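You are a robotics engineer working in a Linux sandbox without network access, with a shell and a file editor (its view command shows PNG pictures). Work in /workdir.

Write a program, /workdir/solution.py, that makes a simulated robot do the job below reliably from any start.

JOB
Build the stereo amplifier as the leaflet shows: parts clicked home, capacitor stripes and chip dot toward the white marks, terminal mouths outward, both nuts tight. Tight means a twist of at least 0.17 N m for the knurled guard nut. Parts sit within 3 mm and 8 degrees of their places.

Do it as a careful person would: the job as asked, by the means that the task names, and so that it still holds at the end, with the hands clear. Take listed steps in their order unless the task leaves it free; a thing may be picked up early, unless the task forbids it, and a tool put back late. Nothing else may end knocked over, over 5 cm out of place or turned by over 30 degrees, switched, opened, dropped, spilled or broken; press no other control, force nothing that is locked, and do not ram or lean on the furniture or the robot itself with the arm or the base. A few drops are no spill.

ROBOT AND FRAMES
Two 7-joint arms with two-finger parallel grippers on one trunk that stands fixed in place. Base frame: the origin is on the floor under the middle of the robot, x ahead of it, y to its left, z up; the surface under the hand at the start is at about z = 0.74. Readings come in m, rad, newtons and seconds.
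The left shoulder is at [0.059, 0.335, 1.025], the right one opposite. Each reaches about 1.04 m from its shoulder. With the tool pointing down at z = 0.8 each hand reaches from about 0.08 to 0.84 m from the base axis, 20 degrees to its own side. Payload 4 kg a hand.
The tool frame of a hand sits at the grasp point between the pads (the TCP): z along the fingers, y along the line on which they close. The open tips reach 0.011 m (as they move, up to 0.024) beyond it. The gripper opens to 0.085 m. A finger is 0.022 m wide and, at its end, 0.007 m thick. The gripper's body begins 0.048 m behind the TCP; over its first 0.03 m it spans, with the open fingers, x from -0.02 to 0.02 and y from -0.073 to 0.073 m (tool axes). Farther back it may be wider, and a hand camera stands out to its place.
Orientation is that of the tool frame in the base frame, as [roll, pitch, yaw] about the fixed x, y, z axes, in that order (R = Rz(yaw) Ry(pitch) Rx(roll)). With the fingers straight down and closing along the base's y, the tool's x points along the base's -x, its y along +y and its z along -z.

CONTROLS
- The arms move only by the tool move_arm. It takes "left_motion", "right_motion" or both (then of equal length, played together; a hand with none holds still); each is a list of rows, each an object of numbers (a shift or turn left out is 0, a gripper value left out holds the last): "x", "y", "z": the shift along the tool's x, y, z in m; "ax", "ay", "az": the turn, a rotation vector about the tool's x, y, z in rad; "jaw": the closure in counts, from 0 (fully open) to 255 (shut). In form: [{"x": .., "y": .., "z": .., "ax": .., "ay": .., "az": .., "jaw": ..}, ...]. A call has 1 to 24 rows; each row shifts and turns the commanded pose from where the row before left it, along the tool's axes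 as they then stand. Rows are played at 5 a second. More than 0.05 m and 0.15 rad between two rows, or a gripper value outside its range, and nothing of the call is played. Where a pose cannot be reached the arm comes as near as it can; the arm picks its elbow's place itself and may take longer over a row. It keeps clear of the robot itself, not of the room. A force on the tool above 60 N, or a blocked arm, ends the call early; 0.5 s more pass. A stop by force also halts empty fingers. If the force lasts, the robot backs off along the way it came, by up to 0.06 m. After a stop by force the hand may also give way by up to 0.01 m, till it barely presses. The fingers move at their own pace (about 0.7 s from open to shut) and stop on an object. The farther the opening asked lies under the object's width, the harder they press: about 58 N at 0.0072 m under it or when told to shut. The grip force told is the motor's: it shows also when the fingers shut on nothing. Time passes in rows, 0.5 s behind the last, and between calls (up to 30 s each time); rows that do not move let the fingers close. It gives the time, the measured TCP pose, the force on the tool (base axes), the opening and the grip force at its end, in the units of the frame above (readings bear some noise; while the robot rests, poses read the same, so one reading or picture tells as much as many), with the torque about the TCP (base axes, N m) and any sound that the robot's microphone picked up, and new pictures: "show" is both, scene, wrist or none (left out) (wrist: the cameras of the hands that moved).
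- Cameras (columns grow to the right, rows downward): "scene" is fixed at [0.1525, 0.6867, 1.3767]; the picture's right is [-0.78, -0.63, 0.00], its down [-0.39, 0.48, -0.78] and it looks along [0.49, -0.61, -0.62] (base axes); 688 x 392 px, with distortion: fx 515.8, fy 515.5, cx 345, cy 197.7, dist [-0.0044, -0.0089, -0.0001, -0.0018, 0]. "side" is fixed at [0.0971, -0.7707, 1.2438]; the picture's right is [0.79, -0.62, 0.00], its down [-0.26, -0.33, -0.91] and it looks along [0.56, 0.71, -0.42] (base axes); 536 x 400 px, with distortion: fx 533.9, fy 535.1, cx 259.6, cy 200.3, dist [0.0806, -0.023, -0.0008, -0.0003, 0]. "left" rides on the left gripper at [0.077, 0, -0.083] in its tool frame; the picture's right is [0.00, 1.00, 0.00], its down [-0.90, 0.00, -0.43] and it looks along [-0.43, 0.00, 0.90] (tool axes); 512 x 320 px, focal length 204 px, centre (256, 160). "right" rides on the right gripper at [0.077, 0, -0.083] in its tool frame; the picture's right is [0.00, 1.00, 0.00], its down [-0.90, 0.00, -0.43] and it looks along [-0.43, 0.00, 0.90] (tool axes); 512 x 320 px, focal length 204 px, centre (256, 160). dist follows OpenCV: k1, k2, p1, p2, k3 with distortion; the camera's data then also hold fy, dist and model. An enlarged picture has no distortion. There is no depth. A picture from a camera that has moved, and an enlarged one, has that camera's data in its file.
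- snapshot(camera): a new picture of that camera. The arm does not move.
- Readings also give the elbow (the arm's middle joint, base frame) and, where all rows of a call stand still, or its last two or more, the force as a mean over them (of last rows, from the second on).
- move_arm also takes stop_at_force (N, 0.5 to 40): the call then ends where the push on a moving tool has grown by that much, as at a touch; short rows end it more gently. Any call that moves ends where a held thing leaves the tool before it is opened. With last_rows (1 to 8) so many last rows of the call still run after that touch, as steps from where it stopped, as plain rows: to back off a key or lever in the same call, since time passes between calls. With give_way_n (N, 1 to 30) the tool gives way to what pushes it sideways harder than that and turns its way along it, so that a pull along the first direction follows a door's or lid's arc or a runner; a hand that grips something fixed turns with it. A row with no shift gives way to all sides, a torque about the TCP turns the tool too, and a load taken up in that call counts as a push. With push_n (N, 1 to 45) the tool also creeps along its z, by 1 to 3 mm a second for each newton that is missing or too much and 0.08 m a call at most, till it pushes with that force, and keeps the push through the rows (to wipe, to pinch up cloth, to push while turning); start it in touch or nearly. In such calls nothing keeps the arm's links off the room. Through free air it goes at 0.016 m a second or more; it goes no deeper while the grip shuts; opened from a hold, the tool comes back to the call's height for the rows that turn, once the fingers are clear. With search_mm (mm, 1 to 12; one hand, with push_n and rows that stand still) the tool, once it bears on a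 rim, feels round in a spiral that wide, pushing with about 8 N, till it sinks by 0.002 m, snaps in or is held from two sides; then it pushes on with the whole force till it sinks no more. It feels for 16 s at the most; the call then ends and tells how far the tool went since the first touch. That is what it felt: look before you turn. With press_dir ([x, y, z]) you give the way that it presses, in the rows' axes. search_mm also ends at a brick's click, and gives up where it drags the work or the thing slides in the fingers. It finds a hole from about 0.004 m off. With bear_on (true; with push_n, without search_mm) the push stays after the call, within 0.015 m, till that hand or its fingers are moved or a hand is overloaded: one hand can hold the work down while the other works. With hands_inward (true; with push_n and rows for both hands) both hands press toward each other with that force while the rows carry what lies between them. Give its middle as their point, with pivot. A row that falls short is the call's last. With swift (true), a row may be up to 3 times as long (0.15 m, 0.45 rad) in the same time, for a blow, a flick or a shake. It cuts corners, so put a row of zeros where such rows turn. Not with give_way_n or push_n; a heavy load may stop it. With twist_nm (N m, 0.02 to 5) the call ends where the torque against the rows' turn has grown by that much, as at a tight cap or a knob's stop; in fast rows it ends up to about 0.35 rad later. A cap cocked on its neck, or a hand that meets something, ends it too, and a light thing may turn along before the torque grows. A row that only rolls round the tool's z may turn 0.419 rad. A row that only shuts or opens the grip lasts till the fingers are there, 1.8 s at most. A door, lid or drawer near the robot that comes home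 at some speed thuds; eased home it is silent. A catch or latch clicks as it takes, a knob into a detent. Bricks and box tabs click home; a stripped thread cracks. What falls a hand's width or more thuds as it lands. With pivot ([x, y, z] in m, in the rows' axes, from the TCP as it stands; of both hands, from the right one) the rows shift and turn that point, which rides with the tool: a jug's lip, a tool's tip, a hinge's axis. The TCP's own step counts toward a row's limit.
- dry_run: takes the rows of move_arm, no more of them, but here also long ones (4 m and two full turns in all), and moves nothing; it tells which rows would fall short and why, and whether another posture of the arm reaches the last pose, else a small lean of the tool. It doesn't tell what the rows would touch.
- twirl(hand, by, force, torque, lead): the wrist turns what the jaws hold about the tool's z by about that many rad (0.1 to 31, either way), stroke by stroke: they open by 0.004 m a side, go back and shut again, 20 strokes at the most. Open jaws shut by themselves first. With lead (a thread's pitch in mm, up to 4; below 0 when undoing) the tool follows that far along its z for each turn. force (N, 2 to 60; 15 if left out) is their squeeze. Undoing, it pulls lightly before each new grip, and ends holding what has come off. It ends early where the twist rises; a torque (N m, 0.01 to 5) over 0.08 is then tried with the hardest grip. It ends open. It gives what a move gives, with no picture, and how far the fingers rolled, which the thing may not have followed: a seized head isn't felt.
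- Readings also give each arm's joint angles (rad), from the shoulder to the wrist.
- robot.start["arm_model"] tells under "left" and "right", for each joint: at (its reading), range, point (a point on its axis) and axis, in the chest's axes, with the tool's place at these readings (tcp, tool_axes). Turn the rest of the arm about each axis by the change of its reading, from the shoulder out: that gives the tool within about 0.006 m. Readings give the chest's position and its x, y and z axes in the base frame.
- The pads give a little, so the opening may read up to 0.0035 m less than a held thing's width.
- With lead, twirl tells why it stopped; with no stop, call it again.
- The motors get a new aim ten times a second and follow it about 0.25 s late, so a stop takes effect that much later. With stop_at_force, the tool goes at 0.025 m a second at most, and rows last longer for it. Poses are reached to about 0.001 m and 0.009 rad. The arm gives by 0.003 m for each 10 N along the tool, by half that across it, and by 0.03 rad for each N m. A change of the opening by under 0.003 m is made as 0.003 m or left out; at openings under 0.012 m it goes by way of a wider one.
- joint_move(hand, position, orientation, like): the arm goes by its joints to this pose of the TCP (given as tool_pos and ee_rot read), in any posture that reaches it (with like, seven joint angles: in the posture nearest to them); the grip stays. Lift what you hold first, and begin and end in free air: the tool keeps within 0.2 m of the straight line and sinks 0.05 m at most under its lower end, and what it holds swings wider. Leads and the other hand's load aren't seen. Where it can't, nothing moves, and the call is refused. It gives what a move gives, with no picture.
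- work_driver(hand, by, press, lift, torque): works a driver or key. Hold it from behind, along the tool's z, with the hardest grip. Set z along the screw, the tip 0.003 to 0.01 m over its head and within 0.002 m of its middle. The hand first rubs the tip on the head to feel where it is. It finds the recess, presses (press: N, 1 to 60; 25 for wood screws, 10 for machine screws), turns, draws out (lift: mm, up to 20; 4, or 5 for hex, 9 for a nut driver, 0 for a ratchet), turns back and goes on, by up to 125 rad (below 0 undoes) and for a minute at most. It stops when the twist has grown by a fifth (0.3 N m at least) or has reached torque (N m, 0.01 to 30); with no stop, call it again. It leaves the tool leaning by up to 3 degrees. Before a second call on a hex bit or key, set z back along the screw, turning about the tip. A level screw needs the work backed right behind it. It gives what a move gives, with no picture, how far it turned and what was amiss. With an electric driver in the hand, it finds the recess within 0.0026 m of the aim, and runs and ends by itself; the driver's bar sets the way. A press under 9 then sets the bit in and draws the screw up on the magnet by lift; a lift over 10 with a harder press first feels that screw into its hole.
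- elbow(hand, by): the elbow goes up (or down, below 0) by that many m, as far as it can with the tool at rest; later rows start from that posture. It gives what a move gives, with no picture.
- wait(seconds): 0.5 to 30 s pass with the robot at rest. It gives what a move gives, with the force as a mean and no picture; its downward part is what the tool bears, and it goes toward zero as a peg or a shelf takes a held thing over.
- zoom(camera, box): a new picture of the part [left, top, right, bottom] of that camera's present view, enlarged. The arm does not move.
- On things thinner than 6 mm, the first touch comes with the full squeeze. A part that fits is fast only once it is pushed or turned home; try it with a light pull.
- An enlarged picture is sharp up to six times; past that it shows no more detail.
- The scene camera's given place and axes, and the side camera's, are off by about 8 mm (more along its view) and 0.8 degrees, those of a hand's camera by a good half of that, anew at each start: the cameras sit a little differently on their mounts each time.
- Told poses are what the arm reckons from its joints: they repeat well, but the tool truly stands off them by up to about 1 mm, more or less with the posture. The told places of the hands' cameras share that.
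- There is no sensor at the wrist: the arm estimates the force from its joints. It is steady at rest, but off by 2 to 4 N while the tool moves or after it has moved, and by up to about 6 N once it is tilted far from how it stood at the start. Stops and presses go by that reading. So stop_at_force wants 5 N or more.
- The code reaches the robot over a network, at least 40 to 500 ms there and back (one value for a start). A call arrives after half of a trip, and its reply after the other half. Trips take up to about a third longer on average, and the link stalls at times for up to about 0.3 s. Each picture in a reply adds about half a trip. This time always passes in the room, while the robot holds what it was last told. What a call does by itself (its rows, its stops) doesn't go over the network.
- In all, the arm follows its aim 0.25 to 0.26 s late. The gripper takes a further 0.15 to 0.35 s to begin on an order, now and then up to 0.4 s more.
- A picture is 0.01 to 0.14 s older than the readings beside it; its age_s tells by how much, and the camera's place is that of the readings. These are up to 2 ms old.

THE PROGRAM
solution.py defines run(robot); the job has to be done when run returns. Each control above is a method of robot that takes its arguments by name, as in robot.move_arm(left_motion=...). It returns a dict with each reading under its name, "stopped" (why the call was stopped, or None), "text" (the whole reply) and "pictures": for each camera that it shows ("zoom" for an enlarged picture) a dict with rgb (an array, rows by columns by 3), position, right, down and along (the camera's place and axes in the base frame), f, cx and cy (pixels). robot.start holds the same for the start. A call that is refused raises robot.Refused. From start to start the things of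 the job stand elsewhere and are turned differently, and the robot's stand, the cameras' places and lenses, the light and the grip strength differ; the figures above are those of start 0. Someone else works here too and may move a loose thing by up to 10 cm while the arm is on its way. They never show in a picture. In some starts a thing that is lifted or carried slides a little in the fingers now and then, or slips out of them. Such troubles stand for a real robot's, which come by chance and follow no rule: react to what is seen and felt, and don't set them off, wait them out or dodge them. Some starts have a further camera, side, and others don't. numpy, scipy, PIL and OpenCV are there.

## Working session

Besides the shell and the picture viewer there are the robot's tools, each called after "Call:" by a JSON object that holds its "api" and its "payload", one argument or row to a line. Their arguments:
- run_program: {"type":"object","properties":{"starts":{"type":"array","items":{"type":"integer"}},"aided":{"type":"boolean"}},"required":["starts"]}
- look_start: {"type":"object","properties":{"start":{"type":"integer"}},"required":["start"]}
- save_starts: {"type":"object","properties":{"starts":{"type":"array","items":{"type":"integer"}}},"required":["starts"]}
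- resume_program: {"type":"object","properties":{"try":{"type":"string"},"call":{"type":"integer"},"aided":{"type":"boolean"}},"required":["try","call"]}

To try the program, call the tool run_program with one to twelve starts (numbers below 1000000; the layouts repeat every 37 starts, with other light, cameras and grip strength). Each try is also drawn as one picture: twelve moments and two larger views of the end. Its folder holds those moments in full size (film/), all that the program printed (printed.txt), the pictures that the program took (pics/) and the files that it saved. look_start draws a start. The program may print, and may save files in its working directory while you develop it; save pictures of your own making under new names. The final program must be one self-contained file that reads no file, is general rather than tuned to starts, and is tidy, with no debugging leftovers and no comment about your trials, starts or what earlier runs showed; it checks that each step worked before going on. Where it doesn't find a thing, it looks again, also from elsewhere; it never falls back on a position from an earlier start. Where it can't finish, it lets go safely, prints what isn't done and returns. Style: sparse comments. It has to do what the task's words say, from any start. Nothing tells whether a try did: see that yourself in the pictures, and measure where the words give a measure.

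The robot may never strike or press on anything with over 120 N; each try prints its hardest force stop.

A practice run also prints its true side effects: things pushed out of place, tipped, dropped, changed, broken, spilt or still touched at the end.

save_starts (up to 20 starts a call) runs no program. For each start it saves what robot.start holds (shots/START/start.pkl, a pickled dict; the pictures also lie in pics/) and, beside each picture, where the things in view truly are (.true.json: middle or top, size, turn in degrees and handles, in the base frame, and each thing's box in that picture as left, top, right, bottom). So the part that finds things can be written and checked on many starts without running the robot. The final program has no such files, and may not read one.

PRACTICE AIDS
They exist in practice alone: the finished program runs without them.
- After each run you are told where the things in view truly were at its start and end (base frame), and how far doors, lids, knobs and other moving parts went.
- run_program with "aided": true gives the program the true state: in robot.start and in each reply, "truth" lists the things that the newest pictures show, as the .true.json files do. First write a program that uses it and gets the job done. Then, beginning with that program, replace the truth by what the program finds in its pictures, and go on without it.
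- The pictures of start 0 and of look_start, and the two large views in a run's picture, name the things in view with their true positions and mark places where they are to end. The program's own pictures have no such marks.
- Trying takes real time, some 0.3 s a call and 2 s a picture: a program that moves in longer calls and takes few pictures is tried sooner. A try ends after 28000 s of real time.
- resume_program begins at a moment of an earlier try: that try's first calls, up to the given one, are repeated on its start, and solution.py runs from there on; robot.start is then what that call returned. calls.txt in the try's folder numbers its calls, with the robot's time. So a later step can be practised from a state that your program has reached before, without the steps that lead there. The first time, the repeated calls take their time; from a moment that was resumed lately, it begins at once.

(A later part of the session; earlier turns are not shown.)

```bash
cd /workdir; ls; wc -l src/*.py; nproc; free -m
```

```text
dev
pics
runs
shots
solution.py
src
start0
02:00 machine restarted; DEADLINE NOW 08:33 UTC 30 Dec
   204 src/a_geometry.py
   288 src/b_shapes.py
   186 src/c_fit.py
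   107 src/d_bench.py
   328 src/e_arm.py
   146 src/f_survey.py
   155 src/g_recognise.py
   318 src/h_workshop.py
   153 src/i_grasps.py
   388 src/j_assembly.py
  2273 total
2
               total        used        free      shared  buff/cache   available
Mem:            3984         276        3788          13          88        3708
Swap:              0           0           0
```

```bash
cd /workdir; cat src/a_geometry.py src/b_shapes.py
```

```text
"""Builds the stereo amplifier of the leaflet with two arms and their hand cameras."""
import contextlib
import functools
import itertools
import re
from collections import namedtuple

import cv2
import numpy as np
from scipy.optimize import least_squares
from scipy.spatial.transform import Rotation

MM = 1e-3
DEG = np.pi / 180
EX, EY, EZ = np.eye(3)
HANDS = ("left", "right")


# ---------------------------------------------------------------- geometry

def unit(v):
    return v / np.maximum(np.linalg.norm(v, axis=-1, keepdims=True), 1e-12)


def turn(vector):
    return cv2.Rodrigues(np.asarray(vector, float))[0]


def turn_vector(R):
    return Rotation.from_matrix(R).as_rotvec()


def turn_onto(a, b):
    """The shortest turn that takes direction a to direction b."""
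    axis = np.cross(a, b)
    if np.linalg.norm(axis) < 1e-9:
        axis = np.cross(a, EX if abs(a[0]) < 0.9 else EY)
    return turn(unit(axis) * angle(a, b))


def angle(a, b):
    return float(np.arccos(np.clip(np.dot(unit(a), unit(b)), -1, 1)))


def frame(R=np.eye(3), p=(0, 0, 0)):
    T = np.zeros(np.broadcast_shapes(np.shape(R)[:-2], np.shape(p)[:-1]) + (4, 4))
    T[..., :3, :3], T[..., :3, 3], T[..., 3, 3] = R, p, 1
    return T


def inverse(T):
    return frame(T[:3, :3].T, -T[:3, :3].T @ T[:3, 3])


def apply(T, points):
    """The points under a pose, or under each of a stack of poses."""
    return np.asarray(points) @ np.swapaxes(T[..., :3, :3], -1, -2) + (T[:3, 3] if T.ndim == 2 else T[:, None, :3, 3])


def shifted(T, shift):
    return frame(T[..., :3, :3], T[..., :3, 3] + shift)


def lifted(T, height):
    return shifted(T, EZ * height)


def nudged(T, step):
    """T after a shift step[:3] and a turn step[3:] in its own axes."""
    return T @ frame(turn(step[3:]), step[:3])


def gap(A, B):
    """The step that takes A to B, as nudged() wants it."""
    D = inverse(A) @ B
    return np.r_[D[:3, 3], turn_vector(D[:3, :3])]


def spin(yaw):
    return turn(EZ * yaw)


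def heading(azimuth, zenith=np.pi / 2):
    return np.array([np.cos(azimuth) * np.sin(zenith), np.sin(azimuth) * np.sin(zenith), np.cos(zenith)])


def directions(count):
    k = np.arange(count) + 0.5
    return heading(k * np.pi * (1 + 5 ** 0.5), np.arccos(1 - 2 * k / count)).T


HERE = np.eye(4)
NOTHING = np.zeros((0, 3))
DOWN = np.diag([-1.0, 1.0, -1.0])


def oblong(width, depth, x=0.0, y=0.0):
    return np.array([[1, -1], [1, 1], [-1, 1], [-1, -1]]) * [width / 2, depth / 2] + [x, y]


def circle(radius, x=0.0, y=0.0, corners=24):
    a = (np.arange(corners) + 0.5) * 2 * np.pi / corners
    return np.c_[np.cos(a), np.sin(a)] * radius * 2 / (1 + np.cos(np.pi / corners)) + [x, y]


def inside(outline, points):
    """Which of the plane points lie in a convex outline."""
    side = np.roll(outline, -1, 0) - outline
    d = points[:, None] - outline
    cross = side[:, 0] * d[..., 1] - side[:, 1] * d[..., 0]
    return (cross >= 0).all(1) | (cross <= 0).all(1)


class Shape:
    """Convex solids with flat marks on them; built in mm, kept in m."""

    def __init__(self):
        self.solids, self.faces, self.marks, self.lines, self.corners = [], [], [], [], []

    def prism(self, outline, z0, z1, paint, top=None, taper=None, traced="bst"):
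        """traced names the edges to look for in pictures: bottom, sides, top."""
        n = len(outline)
        low = np.c_[outline, np.full(n, z0)] * MM
        high = np.c_[outline if taper is None else taper, np.full(n, z1)] * MM
        normals = unit(np.cross(np.roll(low, -1, 0) - low, high - low))
        for i in range(n):
            j = (i + 1) % n
            self.faces.append((np.array([low[i], low[j], high[j], high[i]]), normals[i], paint))
            if "b" in traced:
                self.lines.append((low[i], low[j], normals[i], -EZ, False))
            if "t" in traced:
                self.lines.append((high[i], high[j], normals[i], EZ, False))
            if "s" in traced:
                self.lines.append((low[j], high[j], normals[i], normals[j], n > 8))
        self.faces += [(low, -EZ, paint), (high, EZ, top or paint)]
        keep = slice(None, None, 2 if n > 12 else 1)
        offsets = np.r_[(normals * low).sum(1)[keep], -z0 * MM, z1 * MM]
        self.solids.append((np.vstack([normals[keep], -EZ, EZ]), offsets - (n > 12) * 0.04 * np.ptp(low[:, 0])))
        self.corners.append(np.vstack([low, high]))
        return self

    def mark(self, outline, axis, level, paint, facing=1, traced=True):
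        """A patch in the plane where coordinate `axis` equals level."""
        points = np.insert(np.asarray(outline, float), axis, level, axis=1) * MM
        normal = np.eye(3)[axis] * facing
        self.marks.append((np.delete(points, axis, 1), axis, level * MM, normal, paint))
        if traced:
            self.lines += [(a, b, normal, normal, False) for a, b in zip(points, np.roll(points, -1, 0))]
        return self

    def finish(self, spacing=1.2):
        rows = []
        for a, b, n1, n2, smooth in self.lines:
            count = max(1, int(np.linalg.norm(b - a) / (spacing * MM)))
            rows += [np.r_[a + (b - a) * (k + 0.5) / count, unit(b - a), n1, n2, smooth] for k in range(count)]
        rows = np.array(rows).reshape(-1, 13)
        self.edge, self.tangent, self.side1, self.side2 = np.split(rows[:, :12], 4, axis=1)
        self.smooth, self.printed = rows[:, 12] > 0, (self.side1 == self.side2).all(1)
        self.hull = np.vstack(self.corners)
        self.low, self.high = self.hull.min(0), self.hull.max(0)
        self.middle = (self.low + self.high) / 2
        self.radius = np.linalg.norm(self.hull - self.middle, axis=1).max()
        return self

    def skin(self):
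        """Points all over the surface, away from its edges, with their normals and paints."""
        rows = []
        for corners, normal, paint in self.faces:
            axes = np.array([unit(corners[1] - corners[0]), np.cross(normal, unit(corners[1] - corners[0]))])
            flat = (corners - corners.mean(0)) @ axes.T
            counts = np.maximum((np.ptp(flat, axis=0) - 2.6 * MM) // (3 * MM), 0)
            grid = np.stack(np.meshgrid(*(np.arange(-n, n + 1) * 1.5 * MM for n in counts)), -1).reshape(-1, 2)
            points = corners.mean(0) + grid[inside(flat * (1 - 1.3 * MM / np.abs(flat).max(0)).clip(0.1), grid)] @ axes
            paints = np.full(len(points), paint, object)
            for outline, axis, level, facing, mark_paint in self.marks:
                if facing @ normal > 0.6:
                    on, middle = np.abs(points[:, axis] - level) < 3 * MM, outline.mean(0)
                    for grow, new in ((1.2 * MM, None), (-0.6 * MM, mark_paint)):
                        rim = middle + (outline - middle) * (1 + grow / np.abs(outline - middle).max(0))
                        paints[on & inside(rim, np.delete(points, axis, 1))] = new
            rows += [(point, normal, paint) for point, paint in zip(points, paints) if paint]
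        return tuple(np.array(column) for column in zip(*rows))

    def hides(self, points, eye, margin=-0.1 * MM):
        """Which points the solids hide from the eye; both in the shape's frame."""
        hidden = np.zeros(len(points), bool)
        for normals, offsets in self.solids:
            start = points @ normals.T - offsets - margin
            rate = (eye - points) @ normals.T
            cut = -start / np.where(np.abs(rate) < 1e-12, 1e-12, rate)
            enter = np.where(rate < 0, cut, 0).max(1)
            leave = np.where(rate >= 0, cut, 1).min(1)
            hidden |= enter < leave
        return hidden

    def visible_edges(self, eye):
        """Indices of the edge points seen from the eye, and which of them are outline."""
        ray = unit(eye - self.edge)
        a, b = (ray * self.side1).sum(1), (ray * self.side2).sum(1)
        outline = (a > 0) != (b > 0)
        index = np.flatnonzero(outline | ((np.minimum(a, b) > 0.08) & ~self.smooth))
        index = index[~self.hides(self.edge[index], eye)]
        return index, outline[index]


# ---------------------------------------------------------------- the hand

SHUT, WIDE = 0.0, 0.085
FINGER = 11 * MM
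CAMERA = frame(np.array([[0, -0.9028, -0.43], [1, 0, 0], [0, -0.43, 0.9028]]), [0.077, 0, -0.083])


def tip_depth(opening):
    """How far the finger tips reach beyond the TCP."""
    return np.sqrt(0.05715 ** 2 - (opening / 2 - 0.006) ** 2) - 0.03285


def hand_boxes(opening):
    """Low and high corners of boxes round the hand's half on the +y side; the pad comes first."""
    t, h = tip_depth(opening) / MM, opening / 2 / MM
    boxes = np.array([
        (-11, h, t - 38, 11, h + 7.2, t), (-8, h + 7, t - 38, 8, h + 13, t - 7),
        (-19.5, h - 2, t - 52, 19.5, h + 19, t - 37), (-14, h + 10, t - 62, 14, h + 31, t - 42),
        (-20, -1, -95, 20, max(62, h + 31), t - 60), (-38, -1, -160, 38, 43, -88),
        (-45, -1, -330, 45, 45, -150), (70, -1, -114, 108, 17, -76), (38, -1, -125, 80, 8, -92),
        (-60, -1, -122, -38, 18, -80), (38, -1, -185, 88, 47, -142)]) * MM
    return boxes[:, :3], boxes[:, 3:]


@functools.lru_cache(None)
def hand_points(millimetres):
    """Points along the fingers' edges, and over the rest of the hand, at that opening."""
    clouds = []
    for k, (low, high) in enumerate(zip(*hand_boxes(millimetres * MM))):
        spacing = (3.2 if k < 2 else 15 if high[2] > -0.14 else 22) * MM
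        axes = [np.linspace(a, b, int((b - a) / spacing) + 2) for a, b in zip(low, high)]
        grid = np.stack(np.meshgrid(*axes), -1).reshape(-1, 3)
        faces = ((grid == low) | (grid == high)).sum(1)
        grid = grid[(faces > (k < 2)) & (grid[:, 1] > 0)]
        clouds.append(np.vstack([grid, grid * [1, -1, 1]]))
    return np.vstack(clouds[:2]), np.vstack(clouds[2:])


def hand_screen(opening):
    """What of the hand can get before its own camera."""
    shape = Shape()
    for low, high in list(zip(*hand_boxes(opening)))[:5]:
        (x, y, _), (width, depth, _) = (low + high) / 2 / MM, (high - low) / MM
        for side in (1, -1):
            shape.prism(oblong(width, depth, x, side * y), low[2] / MM, high[2] / MM, "black", traced="")
    return shape


def pad_shape(opening):
    """The pads' light front faces and far edges, on which a hand camera is calibrated."""
    shape, t, h = Shape(), tip_depth(opening) / MM, opening / 2 / MM
    for side in (1, -1):
        shape.mark(oblong(5.05, 34, side * (h + 4.0), t - 20.2), 0, 11, "grey")
        shape.lines.append((*np.array([[-11, side * h, t - 5], [-11, side * h, t - 36]]) * MM, EX, EX, False))
    shape.corners.append(np.zeros((1, 3)))
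    return shape.finish(1.0)


# ---------------------------------------------------------------- the kit, in mm from the middle of the board's face

BOARD_SIZE = 150, 216
TABLE, MAT = -28 * MM, -20 * MM
POSTS, POST_TOP = ((48, 97), (48, -97)), 59
PINS, PIN_TOP = ((48, 22), (48, -22)), 26
SHAFTS, SHAFT_TOP = ((-50, 75), (-50, 25), (-50, -31)), 17
SOCKETS = (
    (48, 61, 28.1, 28.1, 5.8), (48, -61, 28.1, 28.1, 5.8), (48, 0, 21.2, 25.1, 5.8),
    (0, 43, 22.1, 22.1, 5.8), (0, -41, 22.1, 22.1, 5.8), (0, 1, 20.7, 24.0, 5.8),
    (0, -89.4, 25.5, 19.7, 5.8), (-50, -89.4, 25.5, 19.7, 5.8), (0, 85, 10.5, 24.1, 10))


def board_shape():
    shape = Shape().prism(oblong(*BOARD_SIZE), -1.6, 0, "blue", traced="t")
    for x, y, width, depth, height in SOCKETS:
        shape.prism(oblong(width, depth, x, y), 0, height, "black")
    for x, y in ((31, 61), (31, -61), (34.5, 0)):
        shape.mark(oblong(4.6, 12.5, x, y), 2, 0.3, "white")
    for k in range(17):
        shape.mark(oblong(2.2, 3.4, -30.2, 85.1 - 8.52 * k), 2, 0.6, "white")
    for x, y in SHAFTS:
        shape.prism(oblong(12.7, 11.7, x, y), 0, 5.6, "silver", traced="t")
        shape.prism(circle(3, x, y, 12), 5.6, SHAFT_TOP, "silver", traced="s")
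    for spots, radius, top in ((POSTS, 2.2, POST_TOP), (PINS, 1.5, PIN_TOP)):
        for x, y in spots:
            shape.prism(circle(radius, x, y, 12), 0, top, "silver", traced="s")
    return shape.finish(1.5)


BOARD = board_shape()
BOARD_RIM = Shape().prism(oblong(*BOARD_SIZE), -1.6, 0, "blue", traced="t").finish(2.5)


def blocks(*outlines_and_tops):
    shape = Shape()
    for outline, top in outlines_and_tops:
        shape.prism(outline, MAT / MM, top, "grey", traced="")
    return shape.finish()


CHASSIS = blocks((oblong(160, 318, 0, 46), -9), (circle(37.5, 0, 163), 26), (circle(6, 0, 163, 8), 30),
                 (oblong(16, 10, -18, 104), 3), (oblong(22, 20, -15, 119), 12))
HOLDERS = blocks((oblong(56, 11, 135, 106), -8), (oblong(56, 11, 135, -14), -8), (oblong(12, 27, 35, 381), -8),
                 *((circle(2.2, 114, y, 8), -7) for y in (-170, -230, -290)), (circle(5, 163, 403, 8), -19.5))


def leaflet_shape():
    """A wedge from the leaflet's foot to the wall, traced on the sheet's rim."""
    shape = Shape().prism(oblong(180, 421, 90), 0, 258, "white", taper=oblong(30, 421, 165), traced="")
    rim, normal, _ = shape.faces[2]
    shape.lines += [(a, b, normal, normal, False) for a, b in zip(rim, np.roll(rim, -1, 0))]
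    return shape.finish(6)


LEAFLET = leaflet_shape()
MAT_SHAPE = Shape().prism(oblong(270, 738, 40, 46), TABLE / MM, MAT / MM, "mat").finish(4)
WALL, SHELF = 0.375, 0.56


def capacitor_shape():
    shape = Shape().prism(oblong(22.75, 22.75), 0, 3.4, "plain").prism(circle(10.4), 3.4, 7.9, None, traced="")
    shape.prism(circle(11), 7.9, 33.4, "dark", "glossy", traced="st").mark(circle(8.85), 2, 33.8, "glossy")
    for normal in (heading(151.5 * DEG), heading(208.5 * DEG)):
        shape.lines.append(((11.1 * normal + 8 * EZ) * MM, (11.1 * normal + 33 * EZ) * MM, normal, normal, False))
    shape.mark(oblong(10.5, 25.8, 0, 20.8), 0, -10.5, "pale", -1, traced=False)
    shape.mark(oblong(6, 9, -7, 21.3), 0, 9, "glossy", traced=False)
    return shape.mark(oblong(12, 9, 3, 21.3), 1, -9.5, "rough", -1, traced=False).finish()


def chip_shape():
    shape = Shape().prism(oblong(15.55, 19.6), 0, 12.15, "plain")
    for side in (1, -1):
        shape.mark(oblong(14, 7, 0, 4.5), 1, side * 10, "rough", side, traced=False)
    return shape.mark(oblong(8.4, 16.2, 2.15), 2, 12.45, "glossy").mark(circle(2.05, -5.2, 0, 12), 2, 12.45, None).finish()


def terminal_shape():
    shape = Shape().prism(oblong(19.6, 13.65), 0, 17.6, "plain")
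    for x in (-5, 5):
        shape.mark(oblong(6, 6.5, x, 11.1), 1, -7.15, "glossy", -1).mark(circle(2.55, x, 1.4, 12), 2, 18.07, None)
    return shape.finish()


def fuse_shape():
    shape = Shape().prism(oblong(4.8, 18.6), 6.3, 18.45, "plain", "glossy")
    for y in (-4.6, 4.6):
        shape.prism(oblong(0.8, 5, 0, y), 0, 6.3, None, traced="bs")
    return shape.finish()


def sink_shape():
    shape = Shape().prism(oblong(29.6, 54), 0, 4.2, "glossy")
    for k in range(8):
        shape.prism(oblong(29.6, 1.35, 0, (k - 3.5) * 4.38), 4.2, 22.1, "glossy", traced="st")
    for y in (-22.1, 22.1):
        shape.mark(circle(2.25, 0, y, 12), 2, 4.2, None)
    return shape.finish(2)


def plate_shape():
    shape = Shape().prism(oblong(46, 218), 0, 5, "glossy")
    for y, radius in ((-97, 2.8), (97, 2.8), (-32, 5), (-16, 5), (0, 5), (16, 5), (32, 5)):
        shape.mark(circle(radius, 0, y, 12), 2, 5, None)
    return shape.finish(2)


def lettered_box(width, depth, height, letters):
    shape = Shape().prism(oblong(width, depth), 0, height, "plain", "glossy")
    return shape.mark(oblong(*letters), 2, height, "rough", traced=False).finish()


def bored(shape, radius, bottom, top=None):
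    shape.mark(circle(radius, corners=12), 2, bottom, None, -1)
    return (shape if top is None else shape.mark(circle(radius, corners=12), 2, top, None)).finish()


def sleeve_shape():
    return bored(Shape().prism(circle(6.5), 0, 41.3, "plain"), 2.8, 0, 41.3)


def nut_shape():
    shape = Shape().prism(circle(6.15), 0, 4.05, "glossy", traced="bs").prism(circle(10.75), 4.05, 12.5, "glossy")
    return bored(shape, 2.85, 0, 12.5)


def knob_shape(radius, height):
    shape = Shape().prism(circle(radius), 0, height - 1.2, "glossy")
    return bored(shape.prism(circle(radius), height - 1.2, height, None, "plain", circle(radius - 0.95), "t"), 3, 0)


# Two faces of a block on which the pads can close along an axis; the pads stay above the floor.
Side = namedtuple("Side", "axis section bottom top floor", defaults=[-np.inf])


def box_sides(width, depth, bottom, top):
    return [Side(axis, (width, depth), bottom, top) for axis in range(3)]


def barrel_side(diameter, bottom, top, axis=0, floor=-np.inf):
    return Side(axis, np.roll([diameter, 3], axis), bottom, top, floor)


class Kind:
    """A kind of part.

    It looks alike every 1/folds of a turn about its z; round ones have 0 folds. It may be put down with one of the ups
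    pointing up. Its place begins at the height of the rim. The hand that puts it there may lean by so many degrees, need
    not go the last short mm, and pushes with so many newtons; 0 is for parts that don't click. Till it is home it may
    tip by wobble degrees.
    """

    def __init__(self, name, shape, folds, tint, places, sides, ups=None, reversible=False, lean=60, short=0, rim=5.8, push=25,
                 wobble=6):
        self.name, self.shape, self.folds, self.tint, self.reversible = name, shape, folds, np.array(tint), reversible
        self.places = [frame(p=np.array(place) * MM) for place in places]
        self.sides, self.ups = sides, FACES if ups is None else ups
        self.lean, self.short, self.rim, self.push, self.wobble = lean * DEG, short * MM, rim * MM, push, wobble * DEG

    def off_tint(self, tints):
        """How far tints are from the part's own, which glare washes out."""
        depth = np.clip(tints @ self.tint / (self.tint @ self.tint), 0.55, 1.2)
        return np.linalg.norm(tints - depth[..., None] * self.tint, axis=-1)

    def twins(self):
        """The moves that leave the part looking the same."""
        folds, middle = self.folds or 24, self.shape.middle
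        turns = [spin(2 * np.pi * k / folds) @ flip for flip in (np.eye(3), DOWN)[:1 + self.reversible] for k in range(folds)]
        return np.array([frame(R, middle - R @ middle) for R in turns])

    def turns(self, ups, step):
        """The orientations in which one of the directions of the part points up."""
        kept, turns = [], []
        for up in ups:
            if not kept or (self.twins[:, :3, :3] @ up @ np.transpose(kept)).max() < np.cos(0.7 * step):
                kept.append(up)
                span = 2 * np.pi if abs(up[2]) < 0.999 else 2 * np.pi / self.folds if self.folds else 0
                turns += [spin(yaw) @ turn_onto(up, EZ) for yaw in np.linspace(0, span, int(span / step) + 1, endpoint=False)]
        return turns

    def rests(self):
        return self.turns(FACES, 2.4 * MM / self.shape.radius)

    def tilts(self):
        return self.turns(directions(130), max(3.6 * MM / self.shape.radius, 0.19))

    def twin_near(self, pose, other):
        """The same pose of the part, told so that it differs least from the other."""
        poses = pose @ self.twins
        pose = poses[(poses[:, :3, :3] * other[:3, :3]).sum((1, 2)).argmax()]
        if not self.folds:
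            D = pose[:3, :3].T @ other[:3, :3]
            pose = pose @ frame(spin(np.arctan2(D[1, 0] - D[0, 1], D[0, 0] + D[1, 1])))
        return pose

    def alike(self, A, B, shift, tilt):
        if np.linalg.norm(apply(A, self.shape.middle) - apply(B, self.shape.middle)) > shift:
            return False
        return (self.twin_near(A, B)[:3, :3] * B[:3, :3]).sum() > 1 + 2 * np.cos(tilt)


NEUTRAL = 0, -0.06
UPRIGHT, SIDES = [EZ], [EX, EY, -EX, -EY]
FACES = [*UPRIGHT, *SIDES, -EZ]
RELAY = Kind("relay", lettered_box(15.15, 18.65, 15.1, (9, 15)), 2, (-0.5, 0.28), [(0, 1, 2)], box_sides(15.5, 19, 0, 15.5))
FUSE = Kind("fuse", fuse_shape(), 2, (1.26, -0.1), [(0, 85, 0.75)], box_sides(5, 19, 6.3, 18.5)[:2], [EX],
            short=4, rim=10, push=11, wobble=20)
CHIP = Kind("chip", chip_shape(), 1, NEUTRAL, [(48, 0, 2.6)], box_sides(16, 20, 0, 12.3))
TERMINAL = Kind("terminal", terminal_shape(), 1, (-0.62, -0.51), [(0, -89.4, 2), (-50, -89.4, 2)], box_sides(20, 14, 0, 18))
CHOKE = Kind("choke", lettered_box(16.65, 16.65, 13.5, (6, 6)), 4, NEUTRAL, [(0, 43, 2), (0, -41, 2)], box_sides(17, 17, 0, 14)[1:])
CAPACITOR = Kind("capacitor", capacitor_shape(), 1, NEUTRAL, [(48, 61, 2), (48, -61, 2)],
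                 [barrel_side(22, 8, 33.4, axis, floor=4.5) for axis in (0, 1)] + [Side(2, (16, 16), 0, 33.8)], UPRIGHT + SIDES)
SINK = Kind("heat sink", sink_shape(), 2, (0.48, -0.94), [(48, 0, 15)], [Side(0, (30, 32), 0, 22), Side(1, (30, 32), 5, 22, 5.5)],
            [EZ, EX], lean=30, rim=PIN_TOP, push=0)
SLEEVE = Kind("sleeve", sleeve_shape(), 0, NEUTRAL, [(x, y, 0) for x, y in POSTS],
              [barrel_side(13, 0, 41.3), Side(2, (10, 10), 0, 41.3)], [EZ, EY], reversible=True, lean=40, rim=POST_TOP, push=0)
PLATE = Kind("guard plate", plate_shape(), 2, (0.7, -0.9), [(48, 0, 42)], [Side(0, (46, 150), 0, 5)], [],
             lean=30, rim=POST_TOP, push=0)
NUT = Kind("nut", nut_shape(), 0, (0.2, -0.84), [(x, y, 46.8) for x, y in POSTS], [barrel_side(21.6, 4, 12.5)], [EZ, EY],
           lean=0, rim=POST_TOP, push=0)
VOLUME = Kind("volume knob", knob_shape(14.6, 18.5), 0, NEUTRAL, [(*SHAFTS[2], 6.5)], [barrel_side(29, 0, 17)], [EZ, EY],
              lean=20, rim=SHAFT_TOP)
TONE = Kind("tone knob", knob_shape(10.5, 16.7), 0, NEUTRAL, [(x, y, 6.5) for x, y in SHAFTS[:2]], [barrel_side(20.6, 0, 15.5)],
            [EZ, EY], lean=20, rim=SHAFT_TOP)
KIT = RELAY, FUSE, CHIP, TERMINAL, CHOKE, CAPACITOR, SINK, SLEEVE, PLATE, NUT, VOLUME, TONE
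```

```bash
cd /workdir; cat src/e_arm.py
```

```text
# ---------------------------------------------------------------- the arms

TIGHT = 0.26  # N m, with a margin for the error of the arm's estimate


class Trouble(Exception):
    """A step didn't work out; the caller looks again and tries anew."""


class OutOfReach(Trouble):
    pass


class Gone(Trouble):
    """A part isn't where it was."""


class Blocked(Trouble):
    """The hand met something that it didn't know of."""


class Shifted(Trouble):
    """The board isn't where it was."""


class Stuck(Exception):
    """The job can't be finished."""


def lean_and_yaw(R):
    lean = turn_onto(-EZ, R[:, 2])
    flat = lean.T @ R @ DOWN
    return turn_vector(lean), np.arctan2(flat[1, 0], flat[0, 0])


def wrapped(a):
    return (a + np.pi) % (2 * np.pi) - np.pi


def between(A, B, share, yaw_change):
    (lean0, yaw0), (lean1, _) = lean_and_yaw(A[:3, :3]), lean_and_yaw(B[:3, :3])
    R = turn(lean0 + (lean1 - lean0) * share) @ spin(yaw0 + yaw_change * share) @ DOWN
    return frame(R, A[:3, 3] + (B[:3, 3] - A[:3, 3]) * share)


def line(A, B, yaw_change=None, pace=1.0):
    """Poses from A to B, near enough to each other to be played as rows."""
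    (lean0, yaw0), (lean1, yaw1) = lean_and_yaw(A[:3, :3]), lean_and_yaw(B[:3, :3])
    change = wrapped(yaw1 - yaw0) if yaw_change is None else yaw_change
    turning = abs(change) + np.linalg.norm(lean1 - lean0)
    count = int(max(np.linalg.norm(B[:3, 3] - A[:3, 3]) / 0.04, turning / 0.14) / pace) + 1
    return [between(A, B, share, change) for share in np.arange(1, count + 1) / count]


class Arm:
    """One arm, with its poses in the frame on which both arms agree."""
    UPPER, FORE, WRIST, SWIVEL = 0.421, 0.314, 0.3095, 0.2
    EASY = -0.45, 0.35, -0.8, 1.6, 0.25, 1.35

    def __init__(self, robot, hand):
        self.robot, self.hand = robot, hand
        self.side = 1 if hand == "left" else -1
        start = robot.start
        self.shoulder = np.array(start["chest position"]) + np.array(start["arm_model"][hand]["point"][1])
        self.agreed, self.mount = np.eye(4), np.eye(4)
        self.holding, self.snaps = 0.0, 0
        self.note(start)
        self.aim = self.tool
        self.camera = inverse(self.tool) @ View(start["pictures"][hand]).told
        lens = start["pictures"][hand]
        self.f, self.centre = lens["f"], np.array([lens["cx"], lens["cy"]])
        self.size = np.array(lens["rgb"].shape[1::-1])

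    def note(self, reply):
        hand = self.hand
        self.reply = reply
        told = frame(Rotation.from_euler("xyz", reply[hand + "_ee_rot"]).as_matrix(), reply[hand + "_tool_pos"])
        self.tool = self.agreed @ told
        self.opening = reply[hand + "_gripper_width"]
        self.joints = np.array(reply[hand + "_joint angles"])
        self.elbow = np.array(reply[hand + "_elbow"])
        self.force = np.array(reply.get(hand + "_mean force", reply[hand + "_force"]))
        self.snaps += bool(re.search("heard:.*(snap|click)", reply.get("text", "")))
        if 'heard' in reply.get('text', ''): log('HEARD', self.hand, extra(reply))
        if self.holding and ("left the tool" in (reply["stopped"] or "") or self.opening < self.holding - 4 * MM):
            log('SLIP', self.hand, self.tool[:3, 3] * 1e3, self.opening * 1e3, self.holding * 1e3, extra(reply))
            self.holding, self.aim = 0.0, self.tool
            raise Gone("the part slipped out")
        return reply

    def order(self, control, **arguments):
        try:
            return self.note(getattr(self.robot, control)(**arguments))
        except self.robot.Refused as refusal:
            raise OutOfReach(str(refusal))

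    def agree(self, correction):
        self.agreed, self.shoulder = correction @ self.agreed, apply(correction, self.shoulder)
        self.tool, self.aim = correction @ self.tool, correction @ self.aim

    def elbow_circle(self, wrist):
        span = wrist - self.shoulder
        distance = np.linalg.norm(span, axis=-1)
        u = span / distance[..., None]
        up = unit(EZ - u * u[..., 2:])
        cos = np.clip((self.UPPER ** 2 + distance ** 2 - self.FORE ** 2) / (2 * self.UPPER * distance), -1, 1)
        return distance, u * cos[..., None], up, self.side * np.cross(up, u), np.sqrt(1 - cos ** 2)[..., None]

    def swivel(self):
        _, _, up, out, _ = self.elbow_circle(self.tool[:3, 3] - self.WRIST * self.tool[:3, 2])
        upper = apply(self.agreed, self.elbow) - self.shoulder
        return np.arctan2(upper @ out, upper @ up)

    def posture(self, T, swivel=SWIVEL):
        """Stretch, wrist bend, wrist roll and forearm heading for tool poses, from a plain model of the arm."""
        y, z = T[..., :3, 1], T[..., :3, 2]
        wrist = T[..., :3, 3] - self.WRIST * z
        distance, forward, up, out, sin = self.elbow_circle(wrist)
        fore = unit(wrist - self.shoulder - self.UPPER * (forward + sin * (np.cos(swivel) * up + np.sin(swivel) * out)))
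        hinge = unit(np.cross(fore, z))
        roll = wrapped(np.pi + self.side * np.arctan2((np.cross(hinge, y) * z).sum(-1), (hinge * y).sum(-1)))
        return distance, np.arccos(np.clip((fore * z).sum(-1), -1, 1)), roll

    def strain(self, T):
        """0 for a pose that is easy to take, 1 and more for one that is likely out of reach."""
        distance, bend, roll = self.posture(T)
        wrist = T[..., :3, 3] - self.WRIST * T[..., :3, 2]
        return np.max([0 * distance, (distance - 0.67) / 0.058, (0.40 - distance) / 0.08, (bend - 1.7) / 0.27,
                       (0.5 - bend) / 0.25, (np.abs(roll) - 2.5) / 0.42, (0.2 - wrist[..., 0] + self.shoulder[0]) / 0.08,
                       np.minimum(wrist[..., 2] - SHELF + 0.02, wrist[..., 0] + 0.08) / 0.02], 0)

    def twist(self):
        """How far the arm is from its easy posture; above 1 it is cramped, or its wrist is bent the other way."""
        return max(abs(self.swivel() - self.SWIVEL) / 0.8, np.abs(self.joints[[0, 2, 4]]).max() / 2.2, 2 * (self.joints[5] < 0))

    def rows(self, poses):
        steps = [gap(before, pose) for before, pose in zip([self.aim, *poses], poses)]
        return [dict(zip(("x", "y", "z", "ax", "ay", "az"), map(float, step))) for step in steps]

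    def reaches(self, poses):
        """Whether the arm can follow the poses from where it is."""
        poses = poses[::-1][::(len(poses) - 1) // 24 + 1][::-1]
        try:
            text = self.robot.dry_run(**{self.hand + "_motion": self.rows(poses)})["text"]
            if "fall short" in text: log('SHORT', self.hand, len(poses), self.strain(np.array(poses)).max(), self.swivel(), self.joints, re.sub(r'row (\d+, )+', 'row ', text)[:200])
            return "fall short" not in text
        except self.robot.Refused:
            return False

    def play(self, poses, opening=None, **options):
        """Follows the poses; gives the last reply, early if a call was stopped."""
        for first in range(0, len(poses), 24):
            part = poses[first:first + 24]
            rows = self.rows(part)
            if opening is not None and first == 0:
                rows[0]["jaw"] = round(np.interp(opening, [0, 0.0088, 0.0285, 0.0525, 0.085], [255, 230, 170, 100, 0]))
            reply = self.order("move_arm", **{self.hand + "_motion": rows}, **options)
            self.aim = part[-1]
            if reply["stopped"] or "out of reach" in reply["text"]:
                self.aim = self.tool
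                break
        return reply

    def follow(self, poses, opening=None):
        reply = self.play(poses, opening)
        miss = gap(poses[-1], self.tool)
        if reply["stopped"] or np.linalg.norm(miss[:3]) > 0.01 or np.linalg.norm(miss[3:]) > 0.08:
            log('FOLLOW', miss * 1e3, self.force, self.joints, extra(reply))
            self.give_way()
            failure = OutOfReach if "out of reach" in reply["text"] else Blocked
            raise failure(f"the {self.hand} hand didn't get where it should")

    def settle(self, goal, tolerance=0.25 * MM):
        """Goes to a pose nearby and takes up what the joints' friction leaves over."""
        self.follow(line(self.aim, goal) + [goal])
        for _ in range(3):
            miss = gap(self.tool, goal)
            if np.linalg.norm(miss[:3]) + 0.04 * np.linalg.norm(miss[3:]) < tolerance:
                break
            self.follow([nudged(goal, 0.8 * miss)] * 2)
            self.aim = goal

    def rise(self, height):
        self.follow(line(self.aim, lifted(self.aim, height), pace=0.6))
        self.aim = self.tool

    def feel_down(self, level, force=6):
        """Lowers the TCP slowly to the level; gives how far above it the hand came to bear.

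        The force reading errs in motion, so a touch has to be felt twice.
        """
        for _ in range(6):
            before = self.tool[2, 3]
            reply = self.play(line(self.aim, lifted(self.aim, level - self.aim[2, 3]), pace=0.1), stop_at_force=force)
            log('   feel', (self.tool[2, 3] - level) * 1e3, self.force, bool(reply['stopped']))
            if not reply["stopped"] or before - self.tool[2, 3] < MM:
                break
        return self.tool[2, 3] - level

    def push(self, force, shift=0 * EZ, **options):
        """Pushes straight down. The arm's give would skew a plain push away from the shoulder."""
        way = self.tool[:3, :3].T @ unit(0.25 * unit((self.shoulder - self.tool[:3, 3]) * [1, 1, 0]) - EZ)
        poses = [shifted(self.aim, shift * share) for share in np.linspace(0, 1, 6 + int(np.linalg.norm(shift) / (4 * MM)))]
        reply = self.play(poses, push_n=force, press_dir=way.tolist(), **options)
        log('  push', force, options, self.tool[:3, 3] * 1e3, 'F', self.force, extra(reply))
        return reply

    def ease_off(self):
        self.push(2)
        self.aim = self.tool

    def give_way(self):
        """Yields till the hand presses on nothing, so that it is told to be where it is."""
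        if np.linalg.norm(self.force) > 9:
            self.play([self.aim] * 8, give_way_n=6)
        self.aim = self.tool

    def grip(self, opening):
        self.holding = 0.0
        self.play([self.aim], opening)

    def twirl(self, by):
        """Turns a nut down till it is tight, or off if by is below 0; gives how far the fingers rolled."""
        self.holding = 0.0
        reply = self.order("twirl", hand=self.hand, by=by, force=20, torque=TIGHT if by > 0 else 1.5 * TIGHT, lead=np.copysign(0.8, by))
        self.aim = self.tool
        log('twirl', self.tool[:3, 3] * 1e3, self.force, self.opening * 1e3, extra(reply))
        rolled = re.search(r"rolled: (-?[\d.]+)", reply["text"])
        return abs(float(rolled[1])) if rolled else 0.0

    def rest(self):
        self.order("wait", seconds=0.5)

    def routes(self, goal, relief, opening, load):
        """Ways to the goal: up, across at a level that clears everything, and down."""
        start = self.aim
        change = wrapped(lean_and_yaw(goal[:3, :3])[1] - lean_and_yaw(start[:3, :3])[1])
        winding = self.side * (self.joints[6] - wrapped(self.posture(goal)[2] + np.pi * (self.joints[5] < 0)))
        changes = sorted((change, change - np.copysign(2 * np.pi, change)), key=lambda c: abs(c - winding))
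        middle = (start[:3, 3] + goal[:3, 3]) / 2
        easy = self.shoulder + [0.45, -0.1 * self.side, 0]
        for change, pull in itertools.product(changes, (0, 0.5, 1)):
            for level in min(start[2, 3], goal[2, 3]) + np.array([0, 15, 30, 50, 75, 100, 135, 175, 220]) * MM:
                first, last = (lifted(T, max(level - T[2, 3], 0)) for T in (start, goal))
                half = between(first, last, 0.5, change)
                half[:2, 3] += pull * (easy - middle)[:2]
                half[:3, :3] = turn(-pull * lean_and_yaw(half[:3, :3])[0]) @ half[:3, :3]
                across = np.array([first, *line(first, half, change / 2, 0.35), *line(half, last, change / 2, 0.35)])
                if relief.passes(across, opening, load).all():
                    up = line(start, first) + [first] if level > start[2, 3] else []
                    down = [last] + line(last, goal) if level > goal[2, 3] else []
                    yield up + line(first, half, change / 2) + line(half, last, change / 2) + down
                    break

    def go(self, goal, relief, load=NOTHING, opening=None, onward=0.0):
        """Takes a way to the goal from whose end the hand can sink onward, if there is one."""
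        for route in self.routes(goal, relief, max(self.opening, opening or 0), load):
            if self.reaches(route + [lifted(goal, -onward)]):
                self.follow(route, opening)
                return True
        return False

    def travel(self, goal, relief, load=NOTHING, opening=None, onward=0.0):
        """Goes to the goal through free air."""
        self.tuck_elbow()
        if (self.holding or self.twist() < 1) and self.go(goal, relief, load, opening, onward):
            return
        if self.twist() > 0.5:
            self.unwind(relief, load)
            if self.go(goal, relief, load, opening, onward):
                return
        raise OutOfReach(f"the {self.hand} hand finds no way")

    def withdraw(self, offset, relief, load=NOTHING):
        """Goes to a spot before the shoulder, turned in any way that suits the arm."""
        lean, yaw = lean_and_yaw(self.aim[:3, :3])
        spot = self.shoulder + np.array(offset) * [1, self.side, 1]
        for kept, change in itertools.product((0, 1), (0, 0.9, -0.9, 1.8, -1.8, 3)):
            goal = frame(turn(kept * lean) @ spin(yaw + change) @ DOWN, spot)
            if (self.joints[5] < 0 or abs(self.posture(goal)[2]) < 2.5) and self.go(goal, relief, load):
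                return
        raise OutOfReach(f"the {self.hand} hand finds no way back")

    def unwind(self, relief, load=NOTHING):
        """Brings the joints back to their easy posture, high over the table's near side."""
        log('UNWIND', self.hand, self.joints, self.swivel())
        self.withdraw((0.36, -0.03, 0.02), relief, load)
        goal = frame(spin(self.side * 1.5) @ DOWN, self.tool[:3, 3])
        told, easy = inverse(self.agreed) @ goal, np.r_[self.EASY, self.posture(goal)[2]]
        flipped = wrapped(easy * [1, 1, 1, 1, 1, -1, 1] + [0, 0, 0, 0, np.pi, 0, np.pi])
        for like in (easy, flipped, easy):
            with contextlib.suppress(OutOfReach):
                self.order("joint_move", hand=self.hand, position=told[:3, 3].tolist(), like=like.tolist(),
                           orientation=Rotation.from_matrix(told[:3, :3]).as_euler("xyz").tolist())
                self.aim = self.tool
            log('unwound', self.joints, self.swivel(), self.twist())
            if self.twist() < 0.6:
                return

    def tuck_elbow(self):
        swivel = self.swivel()
        if swivel > 0.9:
            _, _, up, _, sin = self.elbow_circle(self.tool[:3, 3] - self.WRIST * self.tool[:3, 2])
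            by = self.UPPER * sin[0] * up[2] * (np.cos(0.4) - np.cos(swivel))
            with contextlib.suppress(OutOfReach):
                self.order("elbow", hand=self.hand, by=float(by))

    def photo(self, point=None, width=None):
        """An enlarged picture, about `width` wide at the point; the whole picture without one."""
        if point is None:
            picture = self.robot.snapshot(camera=self.hand)["pictures"][self.hand]
        else:
            local = apply(inverse(self.tool @ self.camera @ self.mount), point)
            wide = int(np.clip(self.f * width / local[2], 88, self.size[0])) // 8 * 8
            box = np.array([wide, wide * self.size[1] // self.size[0]])
            corner = np.clip(self.centre + self.f * local[:2] / local[2] - box / 2, 0, self.size - box).astype(int)
            picture = self.robot.zoom(camera=self.hand, box=[*map(int, corner), *map(int, corner + box)])["pictures"]["zoom"]
        view = View(picture, self.hand, self.opening)
        view.told = self.agreed @ view.told
        return self.placed(view)

    def placed(self, view):
        view.pose = view.told @ self.mount
        view.tool = view.told @ inverse(self.camera)
        view.screens = [(hand_screen(view.opening), view.tool)]
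        return view
```

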